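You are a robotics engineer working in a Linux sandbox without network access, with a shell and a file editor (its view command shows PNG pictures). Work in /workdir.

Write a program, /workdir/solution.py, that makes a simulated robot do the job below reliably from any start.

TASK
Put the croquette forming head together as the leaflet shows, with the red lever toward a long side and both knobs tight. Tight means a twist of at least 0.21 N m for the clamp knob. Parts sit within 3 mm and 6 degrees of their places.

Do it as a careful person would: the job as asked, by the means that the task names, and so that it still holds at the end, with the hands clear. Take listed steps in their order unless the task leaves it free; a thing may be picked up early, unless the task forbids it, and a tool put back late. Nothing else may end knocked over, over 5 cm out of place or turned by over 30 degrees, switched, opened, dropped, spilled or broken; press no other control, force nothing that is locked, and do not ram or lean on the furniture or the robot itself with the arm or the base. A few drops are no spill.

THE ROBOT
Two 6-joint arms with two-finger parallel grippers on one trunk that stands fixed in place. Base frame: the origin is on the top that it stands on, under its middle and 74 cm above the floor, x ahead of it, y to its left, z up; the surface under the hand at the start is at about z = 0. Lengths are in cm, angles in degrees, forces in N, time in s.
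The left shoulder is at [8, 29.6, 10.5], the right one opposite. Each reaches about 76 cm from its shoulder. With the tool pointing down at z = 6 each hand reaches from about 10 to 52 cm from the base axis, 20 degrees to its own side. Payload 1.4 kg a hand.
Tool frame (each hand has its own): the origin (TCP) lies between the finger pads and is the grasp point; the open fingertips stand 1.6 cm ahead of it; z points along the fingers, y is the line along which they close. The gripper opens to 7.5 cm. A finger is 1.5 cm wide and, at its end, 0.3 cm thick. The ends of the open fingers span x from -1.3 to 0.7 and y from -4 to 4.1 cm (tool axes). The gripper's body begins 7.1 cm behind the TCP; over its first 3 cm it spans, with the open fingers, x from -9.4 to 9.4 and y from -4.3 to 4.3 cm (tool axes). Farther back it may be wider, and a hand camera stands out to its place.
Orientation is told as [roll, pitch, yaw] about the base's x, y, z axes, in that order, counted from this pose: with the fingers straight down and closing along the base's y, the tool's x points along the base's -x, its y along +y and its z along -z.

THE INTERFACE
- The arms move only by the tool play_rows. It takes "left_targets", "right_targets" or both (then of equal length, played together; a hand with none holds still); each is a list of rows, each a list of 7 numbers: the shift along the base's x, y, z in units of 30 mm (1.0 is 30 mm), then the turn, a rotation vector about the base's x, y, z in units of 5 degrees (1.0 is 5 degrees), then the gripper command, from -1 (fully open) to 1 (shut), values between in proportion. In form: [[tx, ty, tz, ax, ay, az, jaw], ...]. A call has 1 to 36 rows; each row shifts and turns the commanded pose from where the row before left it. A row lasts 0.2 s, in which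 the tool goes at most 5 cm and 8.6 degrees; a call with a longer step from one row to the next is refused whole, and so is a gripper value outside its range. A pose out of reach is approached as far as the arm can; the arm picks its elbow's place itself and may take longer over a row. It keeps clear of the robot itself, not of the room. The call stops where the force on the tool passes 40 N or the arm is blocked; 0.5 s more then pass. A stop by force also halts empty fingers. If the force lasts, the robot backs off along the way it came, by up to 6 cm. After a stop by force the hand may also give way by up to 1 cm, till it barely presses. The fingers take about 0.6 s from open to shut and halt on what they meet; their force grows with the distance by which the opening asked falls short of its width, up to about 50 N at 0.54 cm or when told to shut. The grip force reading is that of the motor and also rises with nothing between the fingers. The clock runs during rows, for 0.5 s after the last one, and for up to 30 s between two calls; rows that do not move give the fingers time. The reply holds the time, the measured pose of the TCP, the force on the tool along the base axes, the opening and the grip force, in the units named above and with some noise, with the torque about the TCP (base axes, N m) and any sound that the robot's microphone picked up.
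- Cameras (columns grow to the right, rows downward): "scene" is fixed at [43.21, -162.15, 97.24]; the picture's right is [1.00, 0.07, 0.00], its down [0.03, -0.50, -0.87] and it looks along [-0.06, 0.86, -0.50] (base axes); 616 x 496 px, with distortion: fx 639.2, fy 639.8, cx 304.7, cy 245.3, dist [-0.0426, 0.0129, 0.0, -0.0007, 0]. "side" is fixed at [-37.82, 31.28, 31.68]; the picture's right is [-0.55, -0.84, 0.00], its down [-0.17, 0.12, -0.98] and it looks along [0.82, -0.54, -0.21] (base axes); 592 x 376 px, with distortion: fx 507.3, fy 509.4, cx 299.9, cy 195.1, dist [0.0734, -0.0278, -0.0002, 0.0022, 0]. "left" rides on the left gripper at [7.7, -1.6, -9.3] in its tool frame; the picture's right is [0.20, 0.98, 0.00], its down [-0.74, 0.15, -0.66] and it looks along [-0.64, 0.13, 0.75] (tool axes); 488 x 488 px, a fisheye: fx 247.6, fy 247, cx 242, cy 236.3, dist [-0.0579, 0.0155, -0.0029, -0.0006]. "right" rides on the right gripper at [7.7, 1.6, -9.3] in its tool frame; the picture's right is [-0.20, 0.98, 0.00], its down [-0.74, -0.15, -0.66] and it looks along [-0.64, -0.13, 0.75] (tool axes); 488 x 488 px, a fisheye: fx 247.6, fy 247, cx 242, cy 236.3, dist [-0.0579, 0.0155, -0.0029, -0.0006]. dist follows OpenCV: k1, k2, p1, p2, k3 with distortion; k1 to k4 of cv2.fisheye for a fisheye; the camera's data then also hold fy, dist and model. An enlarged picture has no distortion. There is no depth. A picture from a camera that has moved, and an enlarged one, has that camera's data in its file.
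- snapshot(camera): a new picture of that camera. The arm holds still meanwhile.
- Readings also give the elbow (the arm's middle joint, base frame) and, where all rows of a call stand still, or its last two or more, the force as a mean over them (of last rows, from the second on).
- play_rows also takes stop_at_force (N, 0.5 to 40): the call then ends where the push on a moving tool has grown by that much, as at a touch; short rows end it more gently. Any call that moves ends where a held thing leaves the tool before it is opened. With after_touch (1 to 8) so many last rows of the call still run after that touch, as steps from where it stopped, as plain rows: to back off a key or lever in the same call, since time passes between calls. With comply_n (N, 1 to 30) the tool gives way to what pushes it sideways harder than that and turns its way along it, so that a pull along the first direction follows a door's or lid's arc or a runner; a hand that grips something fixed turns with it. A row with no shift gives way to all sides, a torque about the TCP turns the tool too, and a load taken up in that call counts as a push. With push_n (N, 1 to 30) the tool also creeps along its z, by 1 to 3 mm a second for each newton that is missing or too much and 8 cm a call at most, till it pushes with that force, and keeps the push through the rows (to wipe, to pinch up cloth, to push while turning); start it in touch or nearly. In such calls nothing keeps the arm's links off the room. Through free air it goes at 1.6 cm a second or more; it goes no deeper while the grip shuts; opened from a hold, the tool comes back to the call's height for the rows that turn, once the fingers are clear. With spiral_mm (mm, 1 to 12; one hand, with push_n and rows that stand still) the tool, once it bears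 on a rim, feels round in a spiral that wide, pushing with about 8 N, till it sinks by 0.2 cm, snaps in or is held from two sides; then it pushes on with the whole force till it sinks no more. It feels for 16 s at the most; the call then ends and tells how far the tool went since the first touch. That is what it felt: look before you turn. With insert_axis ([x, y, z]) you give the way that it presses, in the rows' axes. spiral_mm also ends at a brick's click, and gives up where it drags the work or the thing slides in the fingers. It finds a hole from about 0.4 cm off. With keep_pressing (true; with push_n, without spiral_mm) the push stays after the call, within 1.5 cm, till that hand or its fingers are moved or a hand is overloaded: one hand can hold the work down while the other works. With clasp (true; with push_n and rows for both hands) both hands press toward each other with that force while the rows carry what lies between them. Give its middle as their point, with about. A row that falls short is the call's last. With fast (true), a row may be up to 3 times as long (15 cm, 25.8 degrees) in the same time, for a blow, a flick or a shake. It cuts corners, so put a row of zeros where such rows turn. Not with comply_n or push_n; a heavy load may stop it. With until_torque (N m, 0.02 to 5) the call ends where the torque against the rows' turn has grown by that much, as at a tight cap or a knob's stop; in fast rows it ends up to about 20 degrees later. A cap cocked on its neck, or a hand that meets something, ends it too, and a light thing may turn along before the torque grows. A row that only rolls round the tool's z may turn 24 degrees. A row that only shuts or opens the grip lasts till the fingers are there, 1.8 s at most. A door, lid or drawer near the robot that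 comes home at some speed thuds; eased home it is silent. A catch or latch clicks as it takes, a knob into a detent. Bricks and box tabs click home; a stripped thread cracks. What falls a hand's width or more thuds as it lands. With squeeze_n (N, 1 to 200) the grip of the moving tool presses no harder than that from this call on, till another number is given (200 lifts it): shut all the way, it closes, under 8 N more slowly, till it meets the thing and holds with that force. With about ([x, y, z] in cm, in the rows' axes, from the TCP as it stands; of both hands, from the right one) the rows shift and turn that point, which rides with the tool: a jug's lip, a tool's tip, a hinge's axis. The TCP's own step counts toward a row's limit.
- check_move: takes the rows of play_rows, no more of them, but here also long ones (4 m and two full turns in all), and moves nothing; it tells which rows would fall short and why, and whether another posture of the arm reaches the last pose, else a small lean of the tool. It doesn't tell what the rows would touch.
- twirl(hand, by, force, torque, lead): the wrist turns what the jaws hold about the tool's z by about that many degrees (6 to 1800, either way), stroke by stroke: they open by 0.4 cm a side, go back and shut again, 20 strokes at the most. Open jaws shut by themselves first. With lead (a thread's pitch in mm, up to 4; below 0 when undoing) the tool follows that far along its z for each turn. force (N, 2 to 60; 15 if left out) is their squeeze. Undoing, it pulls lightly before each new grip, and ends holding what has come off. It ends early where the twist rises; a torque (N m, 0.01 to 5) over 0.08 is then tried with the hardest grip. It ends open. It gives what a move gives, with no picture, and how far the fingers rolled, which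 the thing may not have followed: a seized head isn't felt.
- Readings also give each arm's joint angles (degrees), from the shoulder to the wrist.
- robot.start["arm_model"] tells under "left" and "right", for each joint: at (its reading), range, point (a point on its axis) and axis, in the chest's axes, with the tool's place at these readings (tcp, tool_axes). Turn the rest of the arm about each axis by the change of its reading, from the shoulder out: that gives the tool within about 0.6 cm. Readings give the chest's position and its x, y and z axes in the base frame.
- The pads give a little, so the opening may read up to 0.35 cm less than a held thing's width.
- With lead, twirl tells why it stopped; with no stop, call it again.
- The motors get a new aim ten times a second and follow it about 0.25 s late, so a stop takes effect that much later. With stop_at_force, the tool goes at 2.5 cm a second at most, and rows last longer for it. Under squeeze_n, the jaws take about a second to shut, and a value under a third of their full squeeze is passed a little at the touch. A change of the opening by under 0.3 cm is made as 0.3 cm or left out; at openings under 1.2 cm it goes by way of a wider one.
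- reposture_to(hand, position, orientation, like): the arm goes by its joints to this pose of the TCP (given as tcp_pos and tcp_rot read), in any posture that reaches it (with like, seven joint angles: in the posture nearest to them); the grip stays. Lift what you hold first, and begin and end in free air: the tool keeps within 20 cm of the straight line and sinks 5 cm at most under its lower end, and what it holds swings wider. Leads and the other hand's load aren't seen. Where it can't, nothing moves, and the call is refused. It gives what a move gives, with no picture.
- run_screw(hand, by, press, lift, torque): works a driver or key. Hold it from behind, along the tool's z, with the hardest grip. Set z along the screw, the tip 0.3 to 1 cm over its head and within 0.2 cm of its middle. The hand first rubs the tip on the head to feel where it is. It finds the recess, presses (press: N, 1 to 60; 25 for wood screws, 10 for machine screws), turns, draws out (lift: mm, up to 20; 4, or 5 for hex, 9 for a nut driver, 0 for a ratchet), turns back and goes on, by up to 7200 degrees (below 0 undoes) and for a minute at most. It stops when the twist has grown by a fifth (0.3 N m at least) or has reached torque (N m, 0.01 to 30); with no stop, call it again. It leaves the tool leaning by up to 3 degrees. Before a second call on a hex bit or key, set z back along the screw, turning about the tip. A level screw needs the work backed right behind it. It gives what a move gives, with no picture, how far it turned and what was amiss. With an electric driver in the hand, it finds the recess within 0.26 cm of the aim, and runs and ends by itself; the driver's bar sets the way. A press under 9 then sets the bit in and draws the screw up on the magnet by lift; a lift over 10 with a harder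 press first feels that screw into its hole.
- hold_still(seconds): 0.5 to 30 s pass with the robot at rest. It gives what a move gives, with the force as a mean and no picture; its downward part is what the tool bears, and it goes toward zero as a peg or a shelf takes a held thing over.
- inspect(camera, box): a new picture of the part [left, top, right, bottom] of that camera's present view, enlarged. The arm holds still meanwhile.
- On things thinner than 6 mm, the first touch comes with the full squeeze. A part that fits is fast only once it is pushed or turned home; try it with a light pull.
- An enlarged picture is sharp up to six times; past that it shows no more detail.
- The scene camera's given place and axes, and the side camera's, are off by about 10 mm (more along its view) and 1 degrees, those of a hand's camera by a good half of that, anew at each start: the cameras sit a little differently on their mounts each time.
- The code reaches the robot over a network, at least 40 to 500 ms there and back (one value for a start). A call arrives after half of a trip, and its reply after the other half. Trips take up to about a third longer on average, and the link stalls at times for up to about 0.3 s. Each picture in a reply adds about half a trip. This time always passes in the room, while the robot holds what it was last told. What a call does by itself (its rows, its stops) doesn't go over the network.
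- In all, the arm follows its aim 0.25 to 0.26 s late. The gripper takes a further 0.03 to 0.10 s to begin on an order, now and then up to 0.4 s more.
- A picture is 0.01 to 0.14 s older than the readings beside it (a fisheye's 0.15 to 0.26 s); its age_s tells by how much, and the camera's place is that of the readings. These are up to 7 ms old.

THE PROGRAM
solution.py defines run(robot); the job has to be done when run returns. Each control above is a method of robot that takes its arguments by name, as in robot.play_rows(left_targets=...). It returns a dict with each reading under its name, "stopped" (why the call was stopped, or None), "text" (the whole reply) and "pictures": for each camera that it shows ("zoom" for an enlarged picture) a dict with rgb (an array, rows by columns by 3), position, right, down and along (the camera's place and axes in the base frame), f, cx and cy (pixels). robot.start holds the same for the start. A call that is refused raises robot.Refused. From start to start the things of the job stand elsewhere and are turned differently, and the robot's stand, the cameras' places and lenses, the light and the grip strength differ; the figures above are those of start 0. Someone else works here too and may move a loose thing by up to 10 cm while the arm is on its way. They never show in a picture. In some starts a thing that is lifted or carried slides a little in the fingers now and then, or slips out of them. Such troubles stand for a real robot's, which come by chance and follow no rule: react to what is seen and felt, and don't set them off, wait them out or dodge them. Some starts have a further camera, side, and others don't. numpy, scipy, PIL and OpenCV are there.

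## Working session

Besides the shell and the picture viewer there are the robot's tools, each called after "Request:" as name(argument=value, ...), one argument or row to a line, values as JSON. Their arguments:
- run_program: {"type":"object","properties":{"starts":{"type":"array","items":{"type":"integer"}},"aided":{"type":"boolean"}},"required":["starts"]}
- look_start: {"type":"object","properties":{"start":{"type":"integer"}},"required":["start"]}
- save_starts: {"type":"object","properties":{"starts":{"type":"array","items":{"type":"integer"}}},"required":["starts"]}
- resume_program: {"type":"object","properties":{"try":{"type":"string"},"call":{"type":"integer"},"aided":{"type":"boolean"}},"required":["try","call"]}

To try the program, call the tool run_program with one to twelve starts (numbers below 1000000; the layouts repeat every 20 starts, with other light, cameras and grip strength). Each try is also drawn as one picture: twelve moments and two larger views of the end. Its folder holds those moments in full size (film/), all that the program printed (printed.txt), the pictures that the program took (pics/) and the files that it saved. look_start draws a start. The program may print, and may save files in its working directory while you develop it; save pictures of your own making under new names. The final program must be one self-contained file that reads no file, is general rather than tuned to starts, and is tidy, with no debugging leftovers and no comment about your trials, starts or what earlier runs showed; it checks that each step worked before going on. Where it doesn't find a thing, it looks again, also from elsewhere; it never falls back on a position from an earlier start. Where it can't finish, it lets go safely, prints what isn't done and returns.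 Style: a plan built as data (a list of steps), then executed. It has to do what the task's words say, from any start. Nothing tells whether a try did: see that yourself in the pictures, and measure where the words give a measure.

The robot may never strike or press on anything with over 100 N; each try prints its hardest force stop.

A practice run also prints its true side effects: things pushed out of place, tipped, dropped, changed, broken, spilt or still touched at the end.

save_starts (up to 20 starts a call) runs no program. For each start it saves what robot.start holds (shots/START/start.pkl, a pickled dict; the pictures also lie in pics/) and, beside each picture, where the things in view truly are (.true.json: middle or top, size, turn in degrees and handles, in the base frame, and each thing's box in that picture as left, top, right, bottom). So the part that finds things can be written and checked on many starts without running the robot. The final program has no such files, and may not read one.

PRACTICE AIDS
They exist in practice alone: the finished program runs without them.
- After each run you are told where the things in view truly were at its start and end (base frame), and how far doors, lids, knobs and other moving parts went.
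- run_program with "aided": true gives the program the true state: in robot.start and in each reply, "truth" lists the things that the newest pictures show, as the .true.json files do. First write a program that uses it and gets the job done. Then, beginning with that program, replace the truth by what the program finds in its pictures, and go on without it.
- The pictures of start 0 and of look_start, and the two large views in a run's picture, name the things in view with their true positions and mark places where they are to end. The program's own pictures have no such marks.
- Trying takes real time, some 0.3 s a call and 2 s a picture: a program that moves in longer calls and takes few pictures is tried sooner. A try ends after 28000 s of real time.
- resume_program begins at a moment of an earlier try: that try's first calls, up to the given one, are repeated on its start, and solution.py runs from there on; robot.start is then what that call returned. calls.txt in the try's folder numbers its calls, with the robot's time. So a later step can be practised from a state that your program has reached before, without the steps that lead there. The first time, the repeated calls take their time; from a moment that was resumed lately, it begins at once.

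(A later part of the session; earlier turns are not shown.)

```bash
cd /workdir/src; cat see.py find.py
```

```text
# ---------------------------------------------------------------- pictures and edge fitting

class View:
    """A picture with its lens; T is where its camera is believed to be."""

    def __init__(self, picture):
        self.rgb = np.ascontiguousarray(picture["rgb"])
        self.f, self.cx, self.cy = picture["f"], picture["cx"], picture["cy"]
        self.fy = picture.get("fy", self.f)
        self.fisheye = picture["dist"] if picture.get("model") == "fisheye" else None
        axes = np.array([picture["right"], picture["down"], picture["along"]]).T
        self.read = pose(nearest_rotation(axes), picture["position"])
        self.T = self.read
        self.image = cv2.GaussianBlur(((self.rgb.astype(np.float32) + 8) / 128) ** GAMMA, (0, 0), 0.7)
        self.hidden, self.field = [], (None, None)

    def project(self, P):
        """Pixels of points given in the camera's frame."""
        x, y, z = P[..., 0], P[..., 1], P[..., 2]
        if self.fisheye is None:
            s = 1 / np.maximum(z, 1e-3)
        else:
            r = np.hypot(x, y) + 1e-9
            a = np.arctan2(r, z)
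            b, k = np.minimum(a, 1.3) ** 2, self.fisheye
            s = a * (1 + b * (k[0] + b * (k[1] + b * (k[2] + b * k[3])))) / r
        return np.stack([self.cx + self.f * s * x, self.cy + self.fy * s * y], -1)

    def shows(self, uv, rim=4):
        h, w = self.rgb.shape[:2]
        ok = (uv[..., 0] > rim) & (uv[..., 1] > rim) & (uv[..., 0] < w - 1 - rim) & (uv[..., 1] < h - 1 - rim)
        if self.fisheye is not None:
            ok &= np.hypot(uv[..., 0] - self.cx, uv[..., 1] - self.cy) < 1.04 * self.f - rim
        return ok

    def clear(self, P, grow=0.12):
        """Which points (camera frame) are in the picture and not behind what the hand brings along."""
        ok = self.shows(self.project(P)) & (P[:, 2] > 0)
        for shape, B in self.hidden:
            back = inv(B)
            ok[ok] = ~shape.blocks(apply(back, P[ok]), back[:3, 3], grow)
        return ok

    def directions(self, blur):
        if self.field[0] != blur:
            self.field = blur, edge_directions(self.image, blur)
        return self.field[1]

    def sample(self, uv, image=None):
        uv = uv.astype(np.float32)
        return cv2.remap(self.image if image is None else image, uv[..., 0], uv[..., 1],
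                         cv2.INTER_LINEAR, borderMode=cv2.BORDER_REPLICATE)


class Edges:
    """The edge points that bodies [(shape, pose in the frame X)] show, X being given in the camera's frame."""

    def __init__(self, view, bodies, X, others=(), most=700):
        P, T = [], []
        for k, (shape, B) in enumerate(bodies):
            p, t = shape.edges(inv(X @ B)[:3, 3])
            P.append(apply(B, p))
            T.append(t @ B[:3, :3].T)
        P, T = np.vstack(P), np.vstack(T)
        index = np.nonzero(view.shows(view.project(apply(X, P))))[0]
        index = index[::1 + len(index) // (6 * most)]
        index = index[view.clear(apply(X, P[index]))]
        blockers = [(s, X @ B, -0.035) for s, B in bodies] + [(s, B, 0.12) for s, B in others]
        for shape, B, grow in blockers:
            back = inv(B)
            index = index[~shape.blocks(apply(back @ X, P[index]), back[:3, 3], grow)]
        if len(index) > most:
            index = index[np.linspace(0, len(index) - 1, most).astype(int)]
        self.view, self.P, self.T = view, P[index], T[index]

    def seen(self, X):
        """Pixels, unit normals, and the normal shift per nudge of X."""
        P, T = apply(X, self.P), self.T @ X[:3, :3].T
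        uv = self.view.project(P)
        along = unit(self.view.project(P + 0.01 * T) - uv)
        normal = np.c_[-along[:, 1], along[:, 0]]
        m = unit(np.cross(P, T))
        gain = ((self.view.project(P + 0.01 * m) - uv) * normal).sum(1) / 0.01
        m = (m * gain[:, None]) @ X[:3, :3]
        return uv, normal, np.c_[m, np.cross(self.P, m)]

    def peaks(self, uv, normal, reach):
        """Offsets (pixels) and weights of the edges found along each normal."""
        line = uv[:, None] + np.arange(-reach - 2, reach + 3)[None, :, None] * normal[:, None]
        along = np.c_[normal[:, 1], -normal[:, 0]][:, None]
        rows = [self.view.sample(line + s * along) for s in (-1.5, 0, 1.5)]
        mean = sum(rows) / 3
        g = np.linalg.norm(mean[:, 2:] - mean[:, :-2], axis=2) / 2
        a, b, c = g[:, :-2], g[:, 1:-1], g[:, 2:]
        offset = np.arange(-reach, reach + 1) + np.clip(0.5 * (a - c) / np.minimum(a - 2 * b + c, -1e-9), -0.5, 0.5)
        sideways = np.linalg.norm(rows[2] - rows[0], axis=2)[:, 2:-2] / 3
        strength = np.maximum(b - sideways, 0) * ((b >= a) & (b > c)) / mean[:, 2:-2].mean(2) ** (1 - 0.5 / GAMMA)
        strength *= 64 / GAMMA
        return offset, strength ** 2 / (strength ** 2 + EDGE_LEVEL ** 2)


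GAMMA = 2.0
EDGE_LEVEL = 5.0
Fit = namedtuple("Fit", "X info share count")


def fit_edges(view, bodies, X, spread, others=(), reach=10, prior=None):
    """Refine the pose X (in the camera's frame); spread is the prior's standard deviation per nudge."""
    prior = X if prior is None else prior
    spread = np.asarray(spread, float)
    stiff = np.diag(1 / spread ** 2) if spread.ndim == 1 else np.linalg.inv(spread)
    info, share, count = np.zeros((6, 6)), 0.0, 0
    widths = [w for w in (reach / 2.0, reach / 4.0) if w > 1.6] + [1.5, 1.0]
    for stage, width in enumerate(widths):
        if stage in (0, len(widths) - 2):
            edges = Edges(view, bodies, X, others)
        count = len(edges.P)
        if count < 12:
            return Fit(X, np.zeros((6, 6)), 0.0, count)
        uv, normal, J = edges.seen(X)
        offset, strength = edges.peaks(uv, normal, int(2.5 * width + 2))
        d, pull = np.zeros(6), gap(X, prior)
        for _ in range(6):
            miss = offset - (J @ d)[:, None]
            w = strength * np.exp(-0.5 * (miss / width) ** 2)
            w /= w.sum(1, keepdims=True) + 0.15
            weight = w.sum(1)
            info = (J.T * weight) @ J / (EDGE_NOISE * width) ** 2
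            d = np.linalg.solve(info + stiff, J.T @ (w * offset).sum(1) / (EDGE_NOISE * width) ** 2 + stiff @ pull)
        X, share = nudge(X, d), weight.mean()
    return Fit(X, info, share, count)


EDGE_NOISE = 2.0


def best_shift(view, bodies, X, grid, others=(), blur=2.0):
    """Of the poses nudge(X, d) for d in grid, the one whose edges agree best with the picture."""
    edges = Edges(view, bodies, X, others, most=260)
    if len(edges.P) < 12:
        return X, 0.0
    field = view.directions(blur)
    uv, normal, _ = edges.seen(X)
    kind = direction_index(normal)
    P = edges.P + grid[:, None, :3] + np.cross(grid[:, None, 3:], edges.P)
    at = np.round(view.project(apply(X, P))).astype(int)
    h, w = field.shape[1:]
    score = field[kind, np.clip(at[..., 1], 0, h - 1), np.clip(at[..., 0], 0, w - 1)].mean(1)
    return nudge(X, grid[np.argmax(score)]), float(score.max()) / 255


def direction_index(normal):
    return np.round(np.arctan2(normal[:, 1], normal[:, 0]) / np.pi * 8).astype(int) % 8


def edge_directions(image, blur):
    """For eight directions, how much each pixel lies on an edge with that normal (0 to 255)."""
    image = 128 * image ** (0.5 / GAMMA)
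    gx, gy = cv2.Sobel(image, cv2.CV_32F, 1, 0, scale=0.125), cv2.Sobel(image, cv2.CV_32F, 0, 1, scale=0.125)
    xx, xy, yy = (cv2.GaussianBlur((a * b).sum(2), (0, 0), 0.8) for a, b in ((gx, gx), (gx, gy), (gy, gy)))
    power = cv2.magnitude(xx - yy, 2 * xy) + 1e-6
    level, cosine, sine = 255 * power / (power + EDGE_LEVEL ** 2), (xx - yy) / power, 2 * xy / power
    layers, size = np.zeros((8, *level.shape), np.uint8), 2 * int(blur / 2) + 1
    for layer, angle in zip(layers, range(0, 360, 45)):
        x, y = map(float, polar(1, angle))
        along = cv2.dilate(level * np.maximum(x * cosine + y * sine, 0) ** 2, np.ones((size, size)))
        layer[1:-1, 1:-1] = cv2.GaussianBlur(along, (0, 0), blur / 2)[1:-1, 1:-1]
    return layers


def lattice(*spans):
    """All nudges on a grid; each span is (half width, step) or None."""
    axes = [np.arange(-round(s[0] / s[1]), round(s[0] / s[1]) + 1) * s[1] if s else [0.0] for s in spans]
    return np.stack(np.meshgrid(*axes, indexing="ij"), -1).reshape(-1, 6)


# ---------------------------------------------------------------- finding things on the table

FACES = {"plate": PLATE_TOP, "ring": RING_TOP, "bridge": BRIDGE_TOP, "jaw": JAW_TOP,
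         "nozzle": NOZZLE_TOP, "sleeve": SLEEVE_TOP, "knob": KNOB_TOP, "tube": TUBE_TOP}
PERIODS = {"plate": 180, "ring": 360, "bridge": 180, "jaw": 360}
# How far off a pose may be (cm and radians) before it is fitted.
UNCALIBRATED = np.array([1.5, 1.5, 1.5, 0.08, 0.08, 0.1])
CALIBRATED = np.array([0.5, 0.5, 0.25, 0.012, 0.012, 0.05])
LYING = np.array([0.6, 0.6, 0.2, 0.008, 0.008, 0.1])


def middle_of(kind):
    """The middle of a part's main body, in its own frame."""
    return np.array([3.5, 0.9, 0.0]) if kind == "jaw" else np.zeros(3)


def about_middle(kind, T):
    """A part as a body around its middle, and that middle's pose."""
    shift = pose(p=middle_of(kind))
    return [(SHAPES[kind], inv(shift))], T @ shift


def laid_flat(kind, T):
    middle = apply(T, middle_of(kind))
    return flat(middle[0], middle[1], yaw_of(T)) @ pose(p=-middle_of(kind))


class Overhead:
    """A picture redrawn as the level z would look from straight above."""

    def __init__(self, view, z=1.4, centre=None, half=36.0, cell=0.15, steepest=66):
        self.view, self.z, self.cell, self.eye = view, z, cell, view.T[:3, 3]
        self.corner = (self.eye[:2] if centre is None else centre[:2]) - half
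        self.n = 4 * int(half / cell / 2)
        P = self.places(np.stack(np.meshgrid(np.arange(self.n), np.arange(self.n)), -1))
        seen = apply(inv(view.T), P)
        uv = view.project(seen)
        self.image = view.sample(uv)
        clear = view.clear(seen[2::4, 2::4].reshape(-1, 3), 0.2).reshape(self.n // 4, -1)
        self.valid = cv2.resize(clear.astype(np.float32), None, fx=4, fy=4) > 0.9
        self.valid &= unit(self.eye - P)[..., 2] > np.cos(np.radians(steepest))
        self.fields = {}

    def places(self, cells):
        return np.concatenate([self.corner + self.cell * cells, np.full(cells.shape[:-1] + (1,), self.z)], -1)

    def field(self, blur, stride):
        if (blur, stride) not in self.fields:
            self.fields[blur, stride] = (edge_directions(self.image, blur) * self.valid)[:, ::stride, ::stride]
        return self.fields[blur, stride]

    def matches(self, kind, most, least=0.3, slack=0.0):
        """The likeliest poses of an upright part, by the edges of its top face, as (score, pose)."""
        shape, top = SHAPES[kind], FACES[kind]
        on_face = np.nonzero(np.abs(shape.points[:, 2] - top) < 0.03)[0]
        on_face = on_face[np.linspace(0, len(on_face) - 1, 90 if kind in PERIODS else 48).astype(int)]
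        points, tangents = shape.points[on_face] - middle_of(kind), shape.tangents[on_face]
        scale = (self.eye[2] - self.z) / (self.eye[2] - top)
        stride = 2 if kind in PERIODS else 1
        field = self.field(2 * stride + round(slack / self.cell), stride)
        yaws = np.arange(0, PERIODS[kind], 7.5 if kind == "jaw" else 4) if kind in PERIODS else [0.0]
        pad, n = int(12 * scale / self.cell / stride), field.shape[1]
        field = np.pad(field, ((0, 0), (pad, pad), (pad, pad))).astype(np.uint16)
        best, best_yaw = np.zeros((n, n), np.uint16), np.zeros((n, n))
        for yaw in yaws:
            R = about_z(yaw)
            at = np.round(points @ R.T * scale / self.cell / stride).astype(int) + pad
            normal = tangents @ (about_z(90) @ R).T
            total = np.zeros_like(best)
            for k, (x, y, _) in zip(direction_index(normal), at):
                total += field[k, y:y + n, x:x + n]
            best_yaw[total > best] = yaw
            best = np.maximum(best, total)
        best = best / (255 * len(points))
        found = []
        while len(found) < most and best.max() > least:
            y, x = np.unravel_index(best.argmax(), best.shape)
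            p = self.eye + (self.places(stride * np.array([x, y])) - self.eye) / scale
            found.append((float(best[y, x]), flat(p[0], p[1], best_yaw[y, x]) @ pose(p=-middle_of(kind))))
            cv2.circle(best, (int(x), int(y)), int(1.2 / self.cell / stride), 0, -1)
        return found


def fit_part(view, kind, T, spread=LYING, others=(), reach=6):
    """Refine a part's pose T (base frame) in one picture."""
    bodies, middle = about_middle(kind, T)
    eye = inv(view.T)
    fit = fit_edges(view, bodies, eye @ middle, spread, [(s, eye @ B) for s, B in others], reach)
    return fit._replace(X=view.T @ fit.X @ bodies[0][1])


def seek(view, bodies, T, spread, others, span=1.0, swing=0.06):
    """Fit bodies that are expected within span (cm) and swing (radians) of the pose T (base frame)."""
    eye = inv(view.T)
    others = [(shape, eye @ B) for shape, B in others]
    across = (span, min(span / 10, 0.1))
    grid = lattice(across, across, None, None, None, (swing, 0.02) if swing else None)
    start, _ = best_shift(view, bodies, eye @ T, grid, others, blur=4)
    fit = fit_edges(view, bodies, start, spread, others, reach=10, prior=eye @ T)
    return fit._replace(X=view.T @ fit.X)


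def spot_plate(views, guesses=(), load=()):
    """The pose of the plate, which may bear a load [(shape, seat)], or None if the pictures do not show it."""
    fits = []
    for view in views:
        for T in [*guesses, *(T for _, T in Overhead(view).matches("plate", 2, slack=0.8))]:
            for reach in (14, 6):
                fit = fit_part(view, "plate", T, UNCALIBRATED, [(shape, T @ seat) for shape, seat in load], reach)
                T = fit.X
            fits.append(fit)
    best = max(fits, key=lambda fit: fit.share * min(1.0, fit.count / 500), default=None)
    return laid_flat("plate", best.X) if best and best.share > 0.42 else None


def vote(views, shape, poses, blur):
    """How well the shape's edges agree with all the pictures, for each of the poses."""
    pick = np.linspace(0, len(shape.points) - 1, 110).astype(int)
    ends = np.r_[shape.points[pick], shape.points[pick] + 0.2 * shape.tangents[pick]]
    scores = np.zeros(len(poses))
    for view in views:
        X = inv(view.T) @ poses
        uv = view.project((ends @ X[:, :3, :3].transpose(0, 2, 1) + X[:, None, :3, 3]).astype(np.float32))
        uv, ahead = uv[:, :len(pick)], uv[:, len(pick):]
        kind = (direction_index((ahead - uv).reshape(-1, 2)).reshape(len(poses), -1) + 4) % 8
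        field = view.directions(blur)
        x, y = np.clip(uv + 0.5, 0, len(field[0]) - 1).astype(int).transpose(2, 0, 1)
        scores += ((field[kind, y, x] - field.mean(0, np.float32)[y, x]) * view.shows(uv, 12)).mean(1)
    return scores


def find_leaflet(views, base):
    """The pose of the leaflet, which stands facing the arm's base."""
    shape, rough = SHAPES["leaflet"], []
    offsets = np.array([flat(x, y) for x in np.arange(-36, 37, 2.0) for y in np.arange(36, 76, 1.5)])
    for yaw in np.arange(-110, 11, 3.0):
        poses = flat(base[0], base[1], yaw) @ offsets
        scores = vote(views, shape, poses, 8)
        rough.append((scores.max(), poses[scores.argmax()]))
    around = np.array([flat(d[0], d[1], d[5]) for d in lattice((2.4, 0.4), (1.6, 0.4), None, None, None, (3, 0.75))])
    poses = np.vstack([T @ around for _, T in sorted(rough, key=lambda r: -r[0])[:5]])
    return poses[vote(views, shape, poses, 3).argmax()]
```

```bash
cd /workdir/src; cat arm.py bench.py
```

```text
# ---------------------------------------------------------------- the arm

class Trouble(Exception):
    """A step did not go as it should."""


class Halted(Trouble):
    """The robot ended a move early."""


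class Unreachable(Trouble):
    """The arm cannot get to a pose."""

    def __init__(self):
        super().__init__("a pose is out of reach")


class Relief:
    """The height of whatever stands on the table, cell by cell."""

    CELL, CORNER, SIZE = 0.25, np.array([-30.0, -90.0]), (580, 520)

    def __init__(self, bodies, floor=0.0):
        self.heights, self.grown = np.full(self.SIZE, floor, np.float32), {}
        tiers = [apply(T, np.c_[outline, np.full(len(outline), z)])
                 for shape, T in bodies for slab in shape.slabs for z, outline in slab.tiers()]
        for tier in sorted(tiers, key=lambda t: t[:, 2].max()):
            cells = np.round((tier[:, :2] - self.CORNER) / self.CELL * 16).astype(np.int32)
            cv2.fillPoly(self.heights, [cells], max(float(tier[:, 2].max()), floor), shift=4)

    def under(self, P, margin):
        """The greatest height within the margin around each point."""
        if margin not in self.grown:
            size = 2 * round(margin / self.CELL) + 1
            self.grown[margin] = cv2.dilate(self.heights, cv2.getStructuringElement(cv2.MORPH_ELLIPSE, (size, size)))
        ij = np.clip(((P[:, :2] - self.CORNER) / self.CELL + 0.5).astype(int), 0, np.array(self.SIZE[::-1]) - 1)
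        return self.grown[margin][ij[:, 1], ij[:, 0]]

    def clearance(self, P, margin):
        return float((P[:, 2] - self.under(P, margin)).min())


def read_pose(reply, side):
    turned = Rotation.from_euler("xyz", reply[side + "_tcp_rot"], degrees=True).as_matrix()
    return pose(turned @ DOWN_AXES, reply[side + "_tcp_pos"])


def rows_along(poses, jaw):
    return [[*map(float, np.r_[(B[:3, 3] - A[:3, 3]) / 3, np.degrees(turn_of(B[:3, :3] @ A[:3, :3].T)) / 5, jaw])]
            for A, B in zip(poses[:-1], poses[1:])]


def between(A, B, t):
    return pose(turn(t * turn_of(B[:3, :3] @ A[:3, :3].T)) @ A[:3, :3], A[:3, 3] + t * (B[:3, 3] - A[:3, 3]))


def paced(poses, speed):
    """The path through the poses as one pose per row, eased at both ends; speed is in cm per row."""
    steps = [max(np.linalg.norm(B[:3, 3] - A[:3, 3]) / speed, np.linalg.norm(gap(A, B)[3:]) / np.radians(7.0))
             for A, B in zip(poses[:-1], poses[1:])]
    ends = np.r_[0, np.cumsum(steps)]
    if ends[-1] < 1e-6:
        return poses[-1:]
    n = int(np.ceil(ends[-1] + 1.2))
    shares = np.minimum(1.0, 0.4 * np.minimum(np.arange(n) + 1, n - np.arange(n)))
    places = np.interp(np.cumsum(shares) / shares.sum() * ends[-1], ends, np.arange(len(ends)))
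    legs = np.minimum(places.astype(int), len(poses) - 2)
    return [between(poses[i], poses[i + 1], at - i) for i, at in zip(legs, places)]


class Arm:
    """The right arm with its camera.

    Poses are the readings as corrected by the joints' offsets. They fit the pictures, but all lie beside the base
    frame by the same small shift, which matters only for how far the arm reaches.
    """

    SHAKE = np.radians([1.0, 1.0, -1.0, 1.0, 1.0, 1.0])
    HEADROOM, ELBOWROOM, EASY_ELBOW = 3.2, 2.0, 44.0

    def __init__(self, robot):
        self.robot, self.reply = robot, robot.start
        self.chain = Chain(robot.start, "right")
        self.aim = self.read()
        self.lens = View(robot.start["pictures"]["right"])
        self.given_mount = inv(self.aim) @ self.lens.read
        self.mount, self.offsets, self.shift = self.given_mount, np.zeros(6), np.zeros(3)
        self.asked = FULL_OPENING
        self.stands = Relief([(stands_shape(self.chain.base), np.eye(4))])

    def read(self):
        return read_pose(self.reply, "right")

    def true(self, read):
        return self.chain.forward(self.chain.inverse(read) + self.offsets)

    def tool(self):
        return self.true(self.read())

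    def goal(self):
        return self.true(self.aim)

    def opening(self):
        return self.reply["right_grip_width"]

    def joints(self, T):
        return self.chain.inverse(T) - self.offsets

    def postures(self, T):
        """The joints' angles at T, as they read and as they are."""
        return np.array([self.joints(T), self.chain.inverse(pose(p=self.shift) @ T)])

    def margin(self, T):
        return self.chain.margins(self.postures(T)).min()

    def reaches(self, T):
        """Whether the arm gets to T, however the hand may have to roll."""
        return self.chain.margins(self.postures(T))[:, :5].min() > 1.5

    def stretch(self, T):
        """Degrees by which the elbow is too straight; there the joints' friction reads as a great force."""
        return max(0.0, self.EASY_ELBOW - np.degrees(self.postures(T)[:, 2].min()))

    def polar(self, p):
        """Azimuth and distance of a point from the arm's base."""
        x, y = p[:2] - self.chain.base[:2]
        return np.degrees(np.arctan2(y, x)), np.hypot(x, y)

    def station(self, azimuth, radius, z, lean=0.0, spin=0.0):
        T = tool_pose(self.chain.base + np.r_[polar(radius, azimuth), z], azimuth, lean)
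        return T @ pose(about_z(-spin))

    def easiest(self, poses):
        """The first of the poses that the arm takes with ease, or else the one that strains it least."""
        strains = []
        for T in poses:
            strains.append((self.stretch(T) if self.reaches(T) else np.inf, T))
            if strains[-1][0] < 4:
                break
        return min(strains, key=lambda strain: strain[0])[1]

    def within_reach(self, T):
        """T, leaned outward as far as it takes to reach it."""
        across = about_z(self.polar(T[:3, 3])[0])[:, 1]
        T = self.easiest(pose(turn(-np.radians(lean) * across) @ T[:3, :3], T[:3, 3]) for lean in range(40))
        if not self.reaches(T):
            raise Unreachable
        return T

    def above(self, T, rise, sway=0.5):
        """T raised, and drawn in toward the arm's base by up to sway times the rise if that is easier."""
        inward = np.r_[polar(-rise, self.polar(T[:3, 3])[0]), 0]
        return self.easiest(pose(T[:3, :3], T[:3, 3] + rise * UP + share * inward) for share in np.arange(0, sway + 0.01, 0.1))

    def play_joints(self, path, **options):
        if self.chain.margins(path[-1]).min() < -3:
            raise Unreachable
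        poses = [self.aim] + [self.chain.forward(q) for q in path]
        rows = rows_along(poses, np.clip(1 - 2 * self.asked / FULL_OPENING, -1, 1))
        for i in range(0, len(rows), 36):
            try:
                self.reply = self.robot.play_rows(right_targets=rows[i:i + 36], **options)
            except self.robot.Refused as refusal:
                raise Trouble(f"a move was refused ({refusal})") from None
            self.aim = poses[min(i + 36, len(rows))]
            if self.reply["stopped"] or "out of reach" in self.reply["text"]:
                self.aim = self.read()
                raise Halted(f"the arm stopped ({self.reply['stopped'] or 'it fell short'})")

    def play(self, poses, **options):
        self.play_joints([self.joints(T) for T in poses], **options)

    def move(self, T, speed=1.0):
        self.play(paced([self.goal(), T], speed) + [T])

    def grip(self, opening, **options):
        self.asked = opening
        self.play([self.goal()], **options)

    def shake(self, T, size=0.9):
        """Joint angles for a fading shake about T, which takes the friction out of the joints."""
        return [self.joints(T) + self.SHAKE * s * (-1) ** k for k, s in enumerate(np.linspace(size, 0, 10))]

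    def settle(self, T, drop=0.0):
        """Come to rest at T, from drop above it."""
        above = self.above(T, drop)
        path = [self.joints(P) for P in paced([self.goal(), above], 1.0)] + self.shake(above)
        self.play_joints(path + [self.joints(P) for P in paced([above, T, T], 0.3) + [T]])
        self.aim = between(self.aim, self.read(), 0.6)

    def lower(self, T):
        """Go down to T in stages, each from where the hand has really got to; gives the height still missing."""
        self.move(raised(T, 0.6), 0.6)
        for _ in range(2):
            short = self.tool()[2, 3] - T[2, 3]
            if short > 0.1:
                self.move(raised(self.goal(), -min(short, 0.9)), 0.3)
        return self.tool()[2, 3] - T[2, 3]

    def touch_down(self, most):
        """Go down step by step until the hand stays behind its aim, then ease off."""
        top, height = self.goal(), self.tool()[2, 3]
        for depth in np.arange(0.4, most, 0.4):
            self.move(raised(top, -depth), 0.3)
            lag = depth - height + self.tool()[2, 3]
            if lag > 0.6:
                self.move(raised(top, lag - depth - 0.25))
                return

    def lift(self, rise):
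        self.move(self.within_reach(self.above(self.goal(), rise)), 0.8)

    def twist(self):
        """The torque (N m) that resists a clockwise turn of the hand."""
        return self.reply["right_ft_torque"][2]

    def route(self, stops, relief, points):
        """Poses along the joints' way through the stops, each high enough to clear everything."""
        poses = []
        for a, b in zip(stops[:-1], stops[1:]):
            n = 2 + int(np.degrees(np.abs((b - a) * [2, 1, 1, 1, 1, 0.7]).max()) / 3)
            poses += [self.chain.forward(q + self.offsets) for q in np.linspace(a, b, n)]
        lifts = np.zeros(len(poses))
        for _ in range(3):
            lack = np.array([self.HEADROOM - relief.clearance(apply(T, points), self.ELBOWROOM) for T in poses]).clip(0)
            apart = np.abs(np.arange(len(lack)) - np.arange(len(lack))[:, None])
            lack = (lack - 0.4 * (apart - 1).clip(0)).max(1)
            lifts += lack
            if lifts.max() > 15:
                return None
            if lack.max() < 0.1:
                break
            try:
                poses = [self.within_reach(raised(T, lift)) for T, lift in zip(poses, lack)]
            except Unreachable:
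                return None
        return poses if all(self.stands.clearance(apply(T, points), 0.0) > 0 for T in poses) else None

    def travel(self, T, relief, opening, load=np.zeros((0, 3))):
        """Go up, set the fingers, go across and down to T; load holds points on what is carried (tool frame)."""
        points = np.vstack([hand_points(round(max(opening, self.opening()), 1)), load])
        a, b = self.joints(self.goal()), self.joints(T)
        hub = self.joints(self.station(20, 28, 12))[:5]
        for stops in ([a, b], [a, np.r_[hub, a[5]], np.r_[hub, b[5]], b]):
            way = self.route(stops, relief, points)
            if way:
                path = paced([self.goal(), way[0]], 1.5) + way[:1]
                if opening != self.asked:
                    self.play(path)
                    path, self.asked = [], opening
                self.play(path + paced(way, 3.0) + way[-1:] + paced([way[-1], T], 1.5) + [T])
                return
        raise Unreachable

    def look(self, box=None):
        """A picture from the hand's camera: the whole, or the part box enlarged."""
        if box is None:
            view = View(self.robot.snapshot(camera="right")["pictures"]["right"])
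        else:
            view = View(self.robot.inspect(camera="right", box=[int(v) for v in box])["pictures"]["zoom"])
        view.joints, view.opening = self.chain.inverse(self.read()), self.opening()
        return self.place_camera(view)

    def look_at(self, points, least=120):
        """An enlarged picture of the points (base frame), as far as they lie well within the lens's circle."""
        uv = self.lens.project(apply(inv(self.tool() @ self.mount), points))
        centre = np.array([self.lens.cx, self.lens.cy])
        inner = np.linalg.norm(uv - centre, axis=1) < 175
        uv = uv[inner] if inner.any() else centre[None]
        middle, half = (uv.min(0) + uv.max(0)) / 2, max(np.ptp(uv, axis=0).max() + 36, least) / 2
        while np.hypot(*(np.abs(middle - centre) + half)) > 215:
            middle, half = middle + 0.02 * (centre - middle), 0.98 * half
        return self.look(np.r_[middle - half, middle + half])

    def place_camera(self, view):
        view.tool = self.chain.forward(view.joints + self.offsets)
        view.T = view.tool @ self.mount
        view.hidden = [(gripper_shape(view.opening), inv(self.mount))]
        return view

    def calibrate(self, sightings, fingers, plate):
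        """Fit the joints' offsets and the camera's mount to sightings of the plate and of the fingers."""
        def weights(fit, floor):
            return np.linalg.cholesky(np.linalg.inv(np.linalg.inv(fit.info + 1e-3 * np.eye(6)) + np.diag(np.square(floor)))).T

        plate_weights = [weights(fit, [0.12, 0.12, 0.12, 0.004, 0.004, 0.004]) for _, fit in sightings]
        finger_weights = [weights(fit, [0.01, 0.01, 0.01, 0.002, 0.002, 0.002]) for fit in fingers]

        def misses(x):
            mount, placed = nudge(self.given_mount, x[6:12]), plate @ flat(*x[12:])
            parts = [x[:6] / np.radians([1, 3, 3, 3, 3, 3]), x[6:9] / 0.5, x[9:12] / 0.01]
            parts += [W @ gap(fit.X, inv(mount)) for fit, W in zip(fingers, finger_weights)]
            parts += [W @ gap(fit.X, inv(self.chain.forward(q + x[:6]) @ mount) @ placed)
                      for (q, fit), W in zip(sightings, plate_weights)]
            return np.concatenate(parts)

        x = np.zeros(15)
        for loss in ("soft_l1", "cauchy"):
            x = least_squares(misses, x, loss=loss, f_scale=2.0, x_scale="jac").x
        self.offsets, self.mount = x[:6], nudge(self.given_mount, x[6:12])
        over_plate = self.station(*self.polar(plate[:3, 3]), 5)
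        self.shift = (over_plate - self.true(over_plate))[:3, 3] * (1, 1, 0)
        return plate @ flat(*x[12:])


def park_left_arm(robot):
    """Swing the left arm out to its own side, where it is in nobody's way."""
    chain = Chain(robot.start, "left")
    start = read_pose(robot.start, "left")
    x, y, _ = start[:3, 3] - chain.base
    way = [start] + [tool_pose(chain.base + np.r_[polar(17, a), 14], a) for a in np.linspace(np.degrees(np.arctan2(y, x)), 90, 12)]
    way.append(tool_pose(chain.base + (0, 32, 15), 90))
    robot.play_rows(left_targets=rows_along([start] + paced(way, 2.5), -1.0))


# ---------------------------------------------------------------- the map of the table

COUNTS = {"plate": 1, "ring": 1, "bridge": 1, "jaw": 6, "nozzle": 1, "knob": 2, "tube": 1, "sleeve": 2}
TALLEST_PART = 4.5
Evidence = namedtuple("Evidence", "weight share T")


class Part:
    """A thing on the table; once it is fitted, seat is its place in the plate's frame."""

    def __init__(self, kind, T):
        self.kind, self.shape, self.T, self.seat = kind, SHAPES[kind], T, None

    def middle(self):
        return apply(self.T, middle_of(self.kind))

    def points(self):
        return apply(self.T, self.shape.points)


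def is_free(relief, kind, T):
    """Whether next to nothing else stands where the part would."""
    inner = middle_of(kind) + 0.8 * (SHAPES[kind].points[::8] - middle_of(kind))
    return np.mean(relief.under(apply(T, inner), 0.0) > 0.1) < 0.1


def same_place(kind, A, B):
    near = np.linalg.norm(apply(A, middle_of(kind)) - apply(B, middle_of(kind))) < 0.8
    return near and (kind not in PERIODS or abs(wrap(yaw_of(A) - yaw_of(B), PERIODS[kind])) < 10)


class Bench:
    """What stands where; used holds points at which there is known to be table."""

    def __init__(self, base):
        self.fixtures, self.parts = [(stands_shape(base), np.eye(4))], []
        self.used, self.bad_grasps = [], []

    @property
    def plate(self):
        return self.of("plate")[0]

    def of(self, kind):
        return [p for p in self.parts if p.kind == kind]

    def loose(self, kind):
        return [p for p in self.of(kind) if p.seat is None]

    def fitted(self):
        return [p for p in self.parts if p.seat is not None and p.kind != "plate"]

    def missing(self):
        return [kind for kind, count in COUNTS.items() if len(self.of(kind)) < count]

    def bodies(self, *without):
        return self.fixtures + [(p.shape, p.T) for p in self.parts if p not in without]

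    def relief(self, *without):
        return Relief(self.bodies(*without))

    def skyline(self, carried=None):
        """What the hand has to pass over: the known things, and any part that could stand anywhere."""
        return Relief(self.bodies(carried)[1:], TALLEST_PART if self.parts else STUD_TOP - 1.5)

    def add(self, kind, T):
        part = Part(kind, T)
        part.seat = np.eye(4) if kind == "plate" else None
        self.parts.append(part)
        self.used.append(part.points()[::10, :2])
        return part

    def forget(self, part):
        self.parts = [p for p in self.parts if p is not part]

    def put_plate(self, T):
        for part in self.parts:
            if part.seat is not None:
                part.T = laid_flat("plate", T) @ part.seat

    def sight_assembly(self, view, without=None):
        """The plate's frame as the picture shows it, going by the plate and all that is fitted to it."""
        fixed = [self.plate] + [p for p in self.fitted() if p is not without]
        fit = seek(view, [(p.shape, p.seat) for p in fixed], self.plate.T, CALIBRATED, self.bodies(*fixed))
        if fit.share < 0.4:
            raise Trouble("the base plate is not where it was")
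        self.put_plate(fit.X)
        return fit.X

    def sight_guides(self, view, kind):
        """The plate's frame, going in the end only by the parts of one kind, which are to guide the next."""
        frame, eye = self.sight_assembly(view), inv(view.T)
        guides = [p for p in self.of(kind) if p.seat is not None]
        others = [(p.shape, eye @ (p.T if p.seat is None else frame @ p.seat)) for p in self.parts if p not in guides]
        spread = [0.1, 0.1, 0.02, 0.001, 0.001, 0.01]
        return view.T @ fit_edges(view, [(p.shape, p.seat) for p in guides], eye @ frame, spread, others, reach=8).X

    def evidence(self, views, kind, T, *without):
        """How much the pictures show of the place T, how well they agree that such a part is there, and its pose."""
        votes, bodies, enough = [], self.bodies(*without), min(450, 0.3 * len(SHAPES[kind].points))
        for view in views:
            distance = np.linalg.norm(apply(T, middle_of(kind)) - view.T[:3, 3])
            if distance < 42:
                fit = fit_part(view, kind, T, others=bodies)
                votes.append((min(1.0, (25 / distance) ** 2) * min(1.0, fit.count / enough) ** 2, fit))
        weight = sum(w for w, _ in votes)
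        if weight == 0:
            return Evidence(0.0, 0.0, T)
        best = max(votes, key=lambda v: v[0] * v[1].share)[1]
        return Evidence(weight, sum(w * fit.share for w, fit in votes) / weight, laid_flat(kind, best.X))

    def review(self, views):
        """Strike those loose parts off the map that the pictures show to be gone; tells whether there were any."""
        looked = [(p, self.evidence(views, p.kind, p.T, p)) for p in self.parts if p.seat is None]
        gone = [part for part, seen in looked if seen.weight > 0.7 and seen.share < 0.33]
        for part in gone:
            self.forget(part)
        return bool(gone)

    def detect(self, views):
        """Add those of the missing parts that the pictures show."""
        guesses = {kind: [] for kind in self.missing()}
        for overhead in map(Overhead, views if guesses else []):
            for kind in guesses:
                guesses[kind] += overhead.matches(kind, COUNTS[kind] + 4)
        for kind in guesses:
            relief, candidates = self.relief(), []
            for _, T in sorted(guesses[kind], key=lambda m: -m[0]):
                if is_free(relief, kind, T) and not any(same_place(kind, T, U) for _, U in candidates):
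                    seen = self.evidence(views, kind, T)
                    candidates.append((seen.share * seen.weight / (seen.weight + 0.12), seen.T))
            for support, T in sorted(candidates, key=lambda c: -c[0]):
                if support > 0.5 and kind in self.missing() and is_free(self.relief(), kind, T):
                    self.add(kind, T)
```

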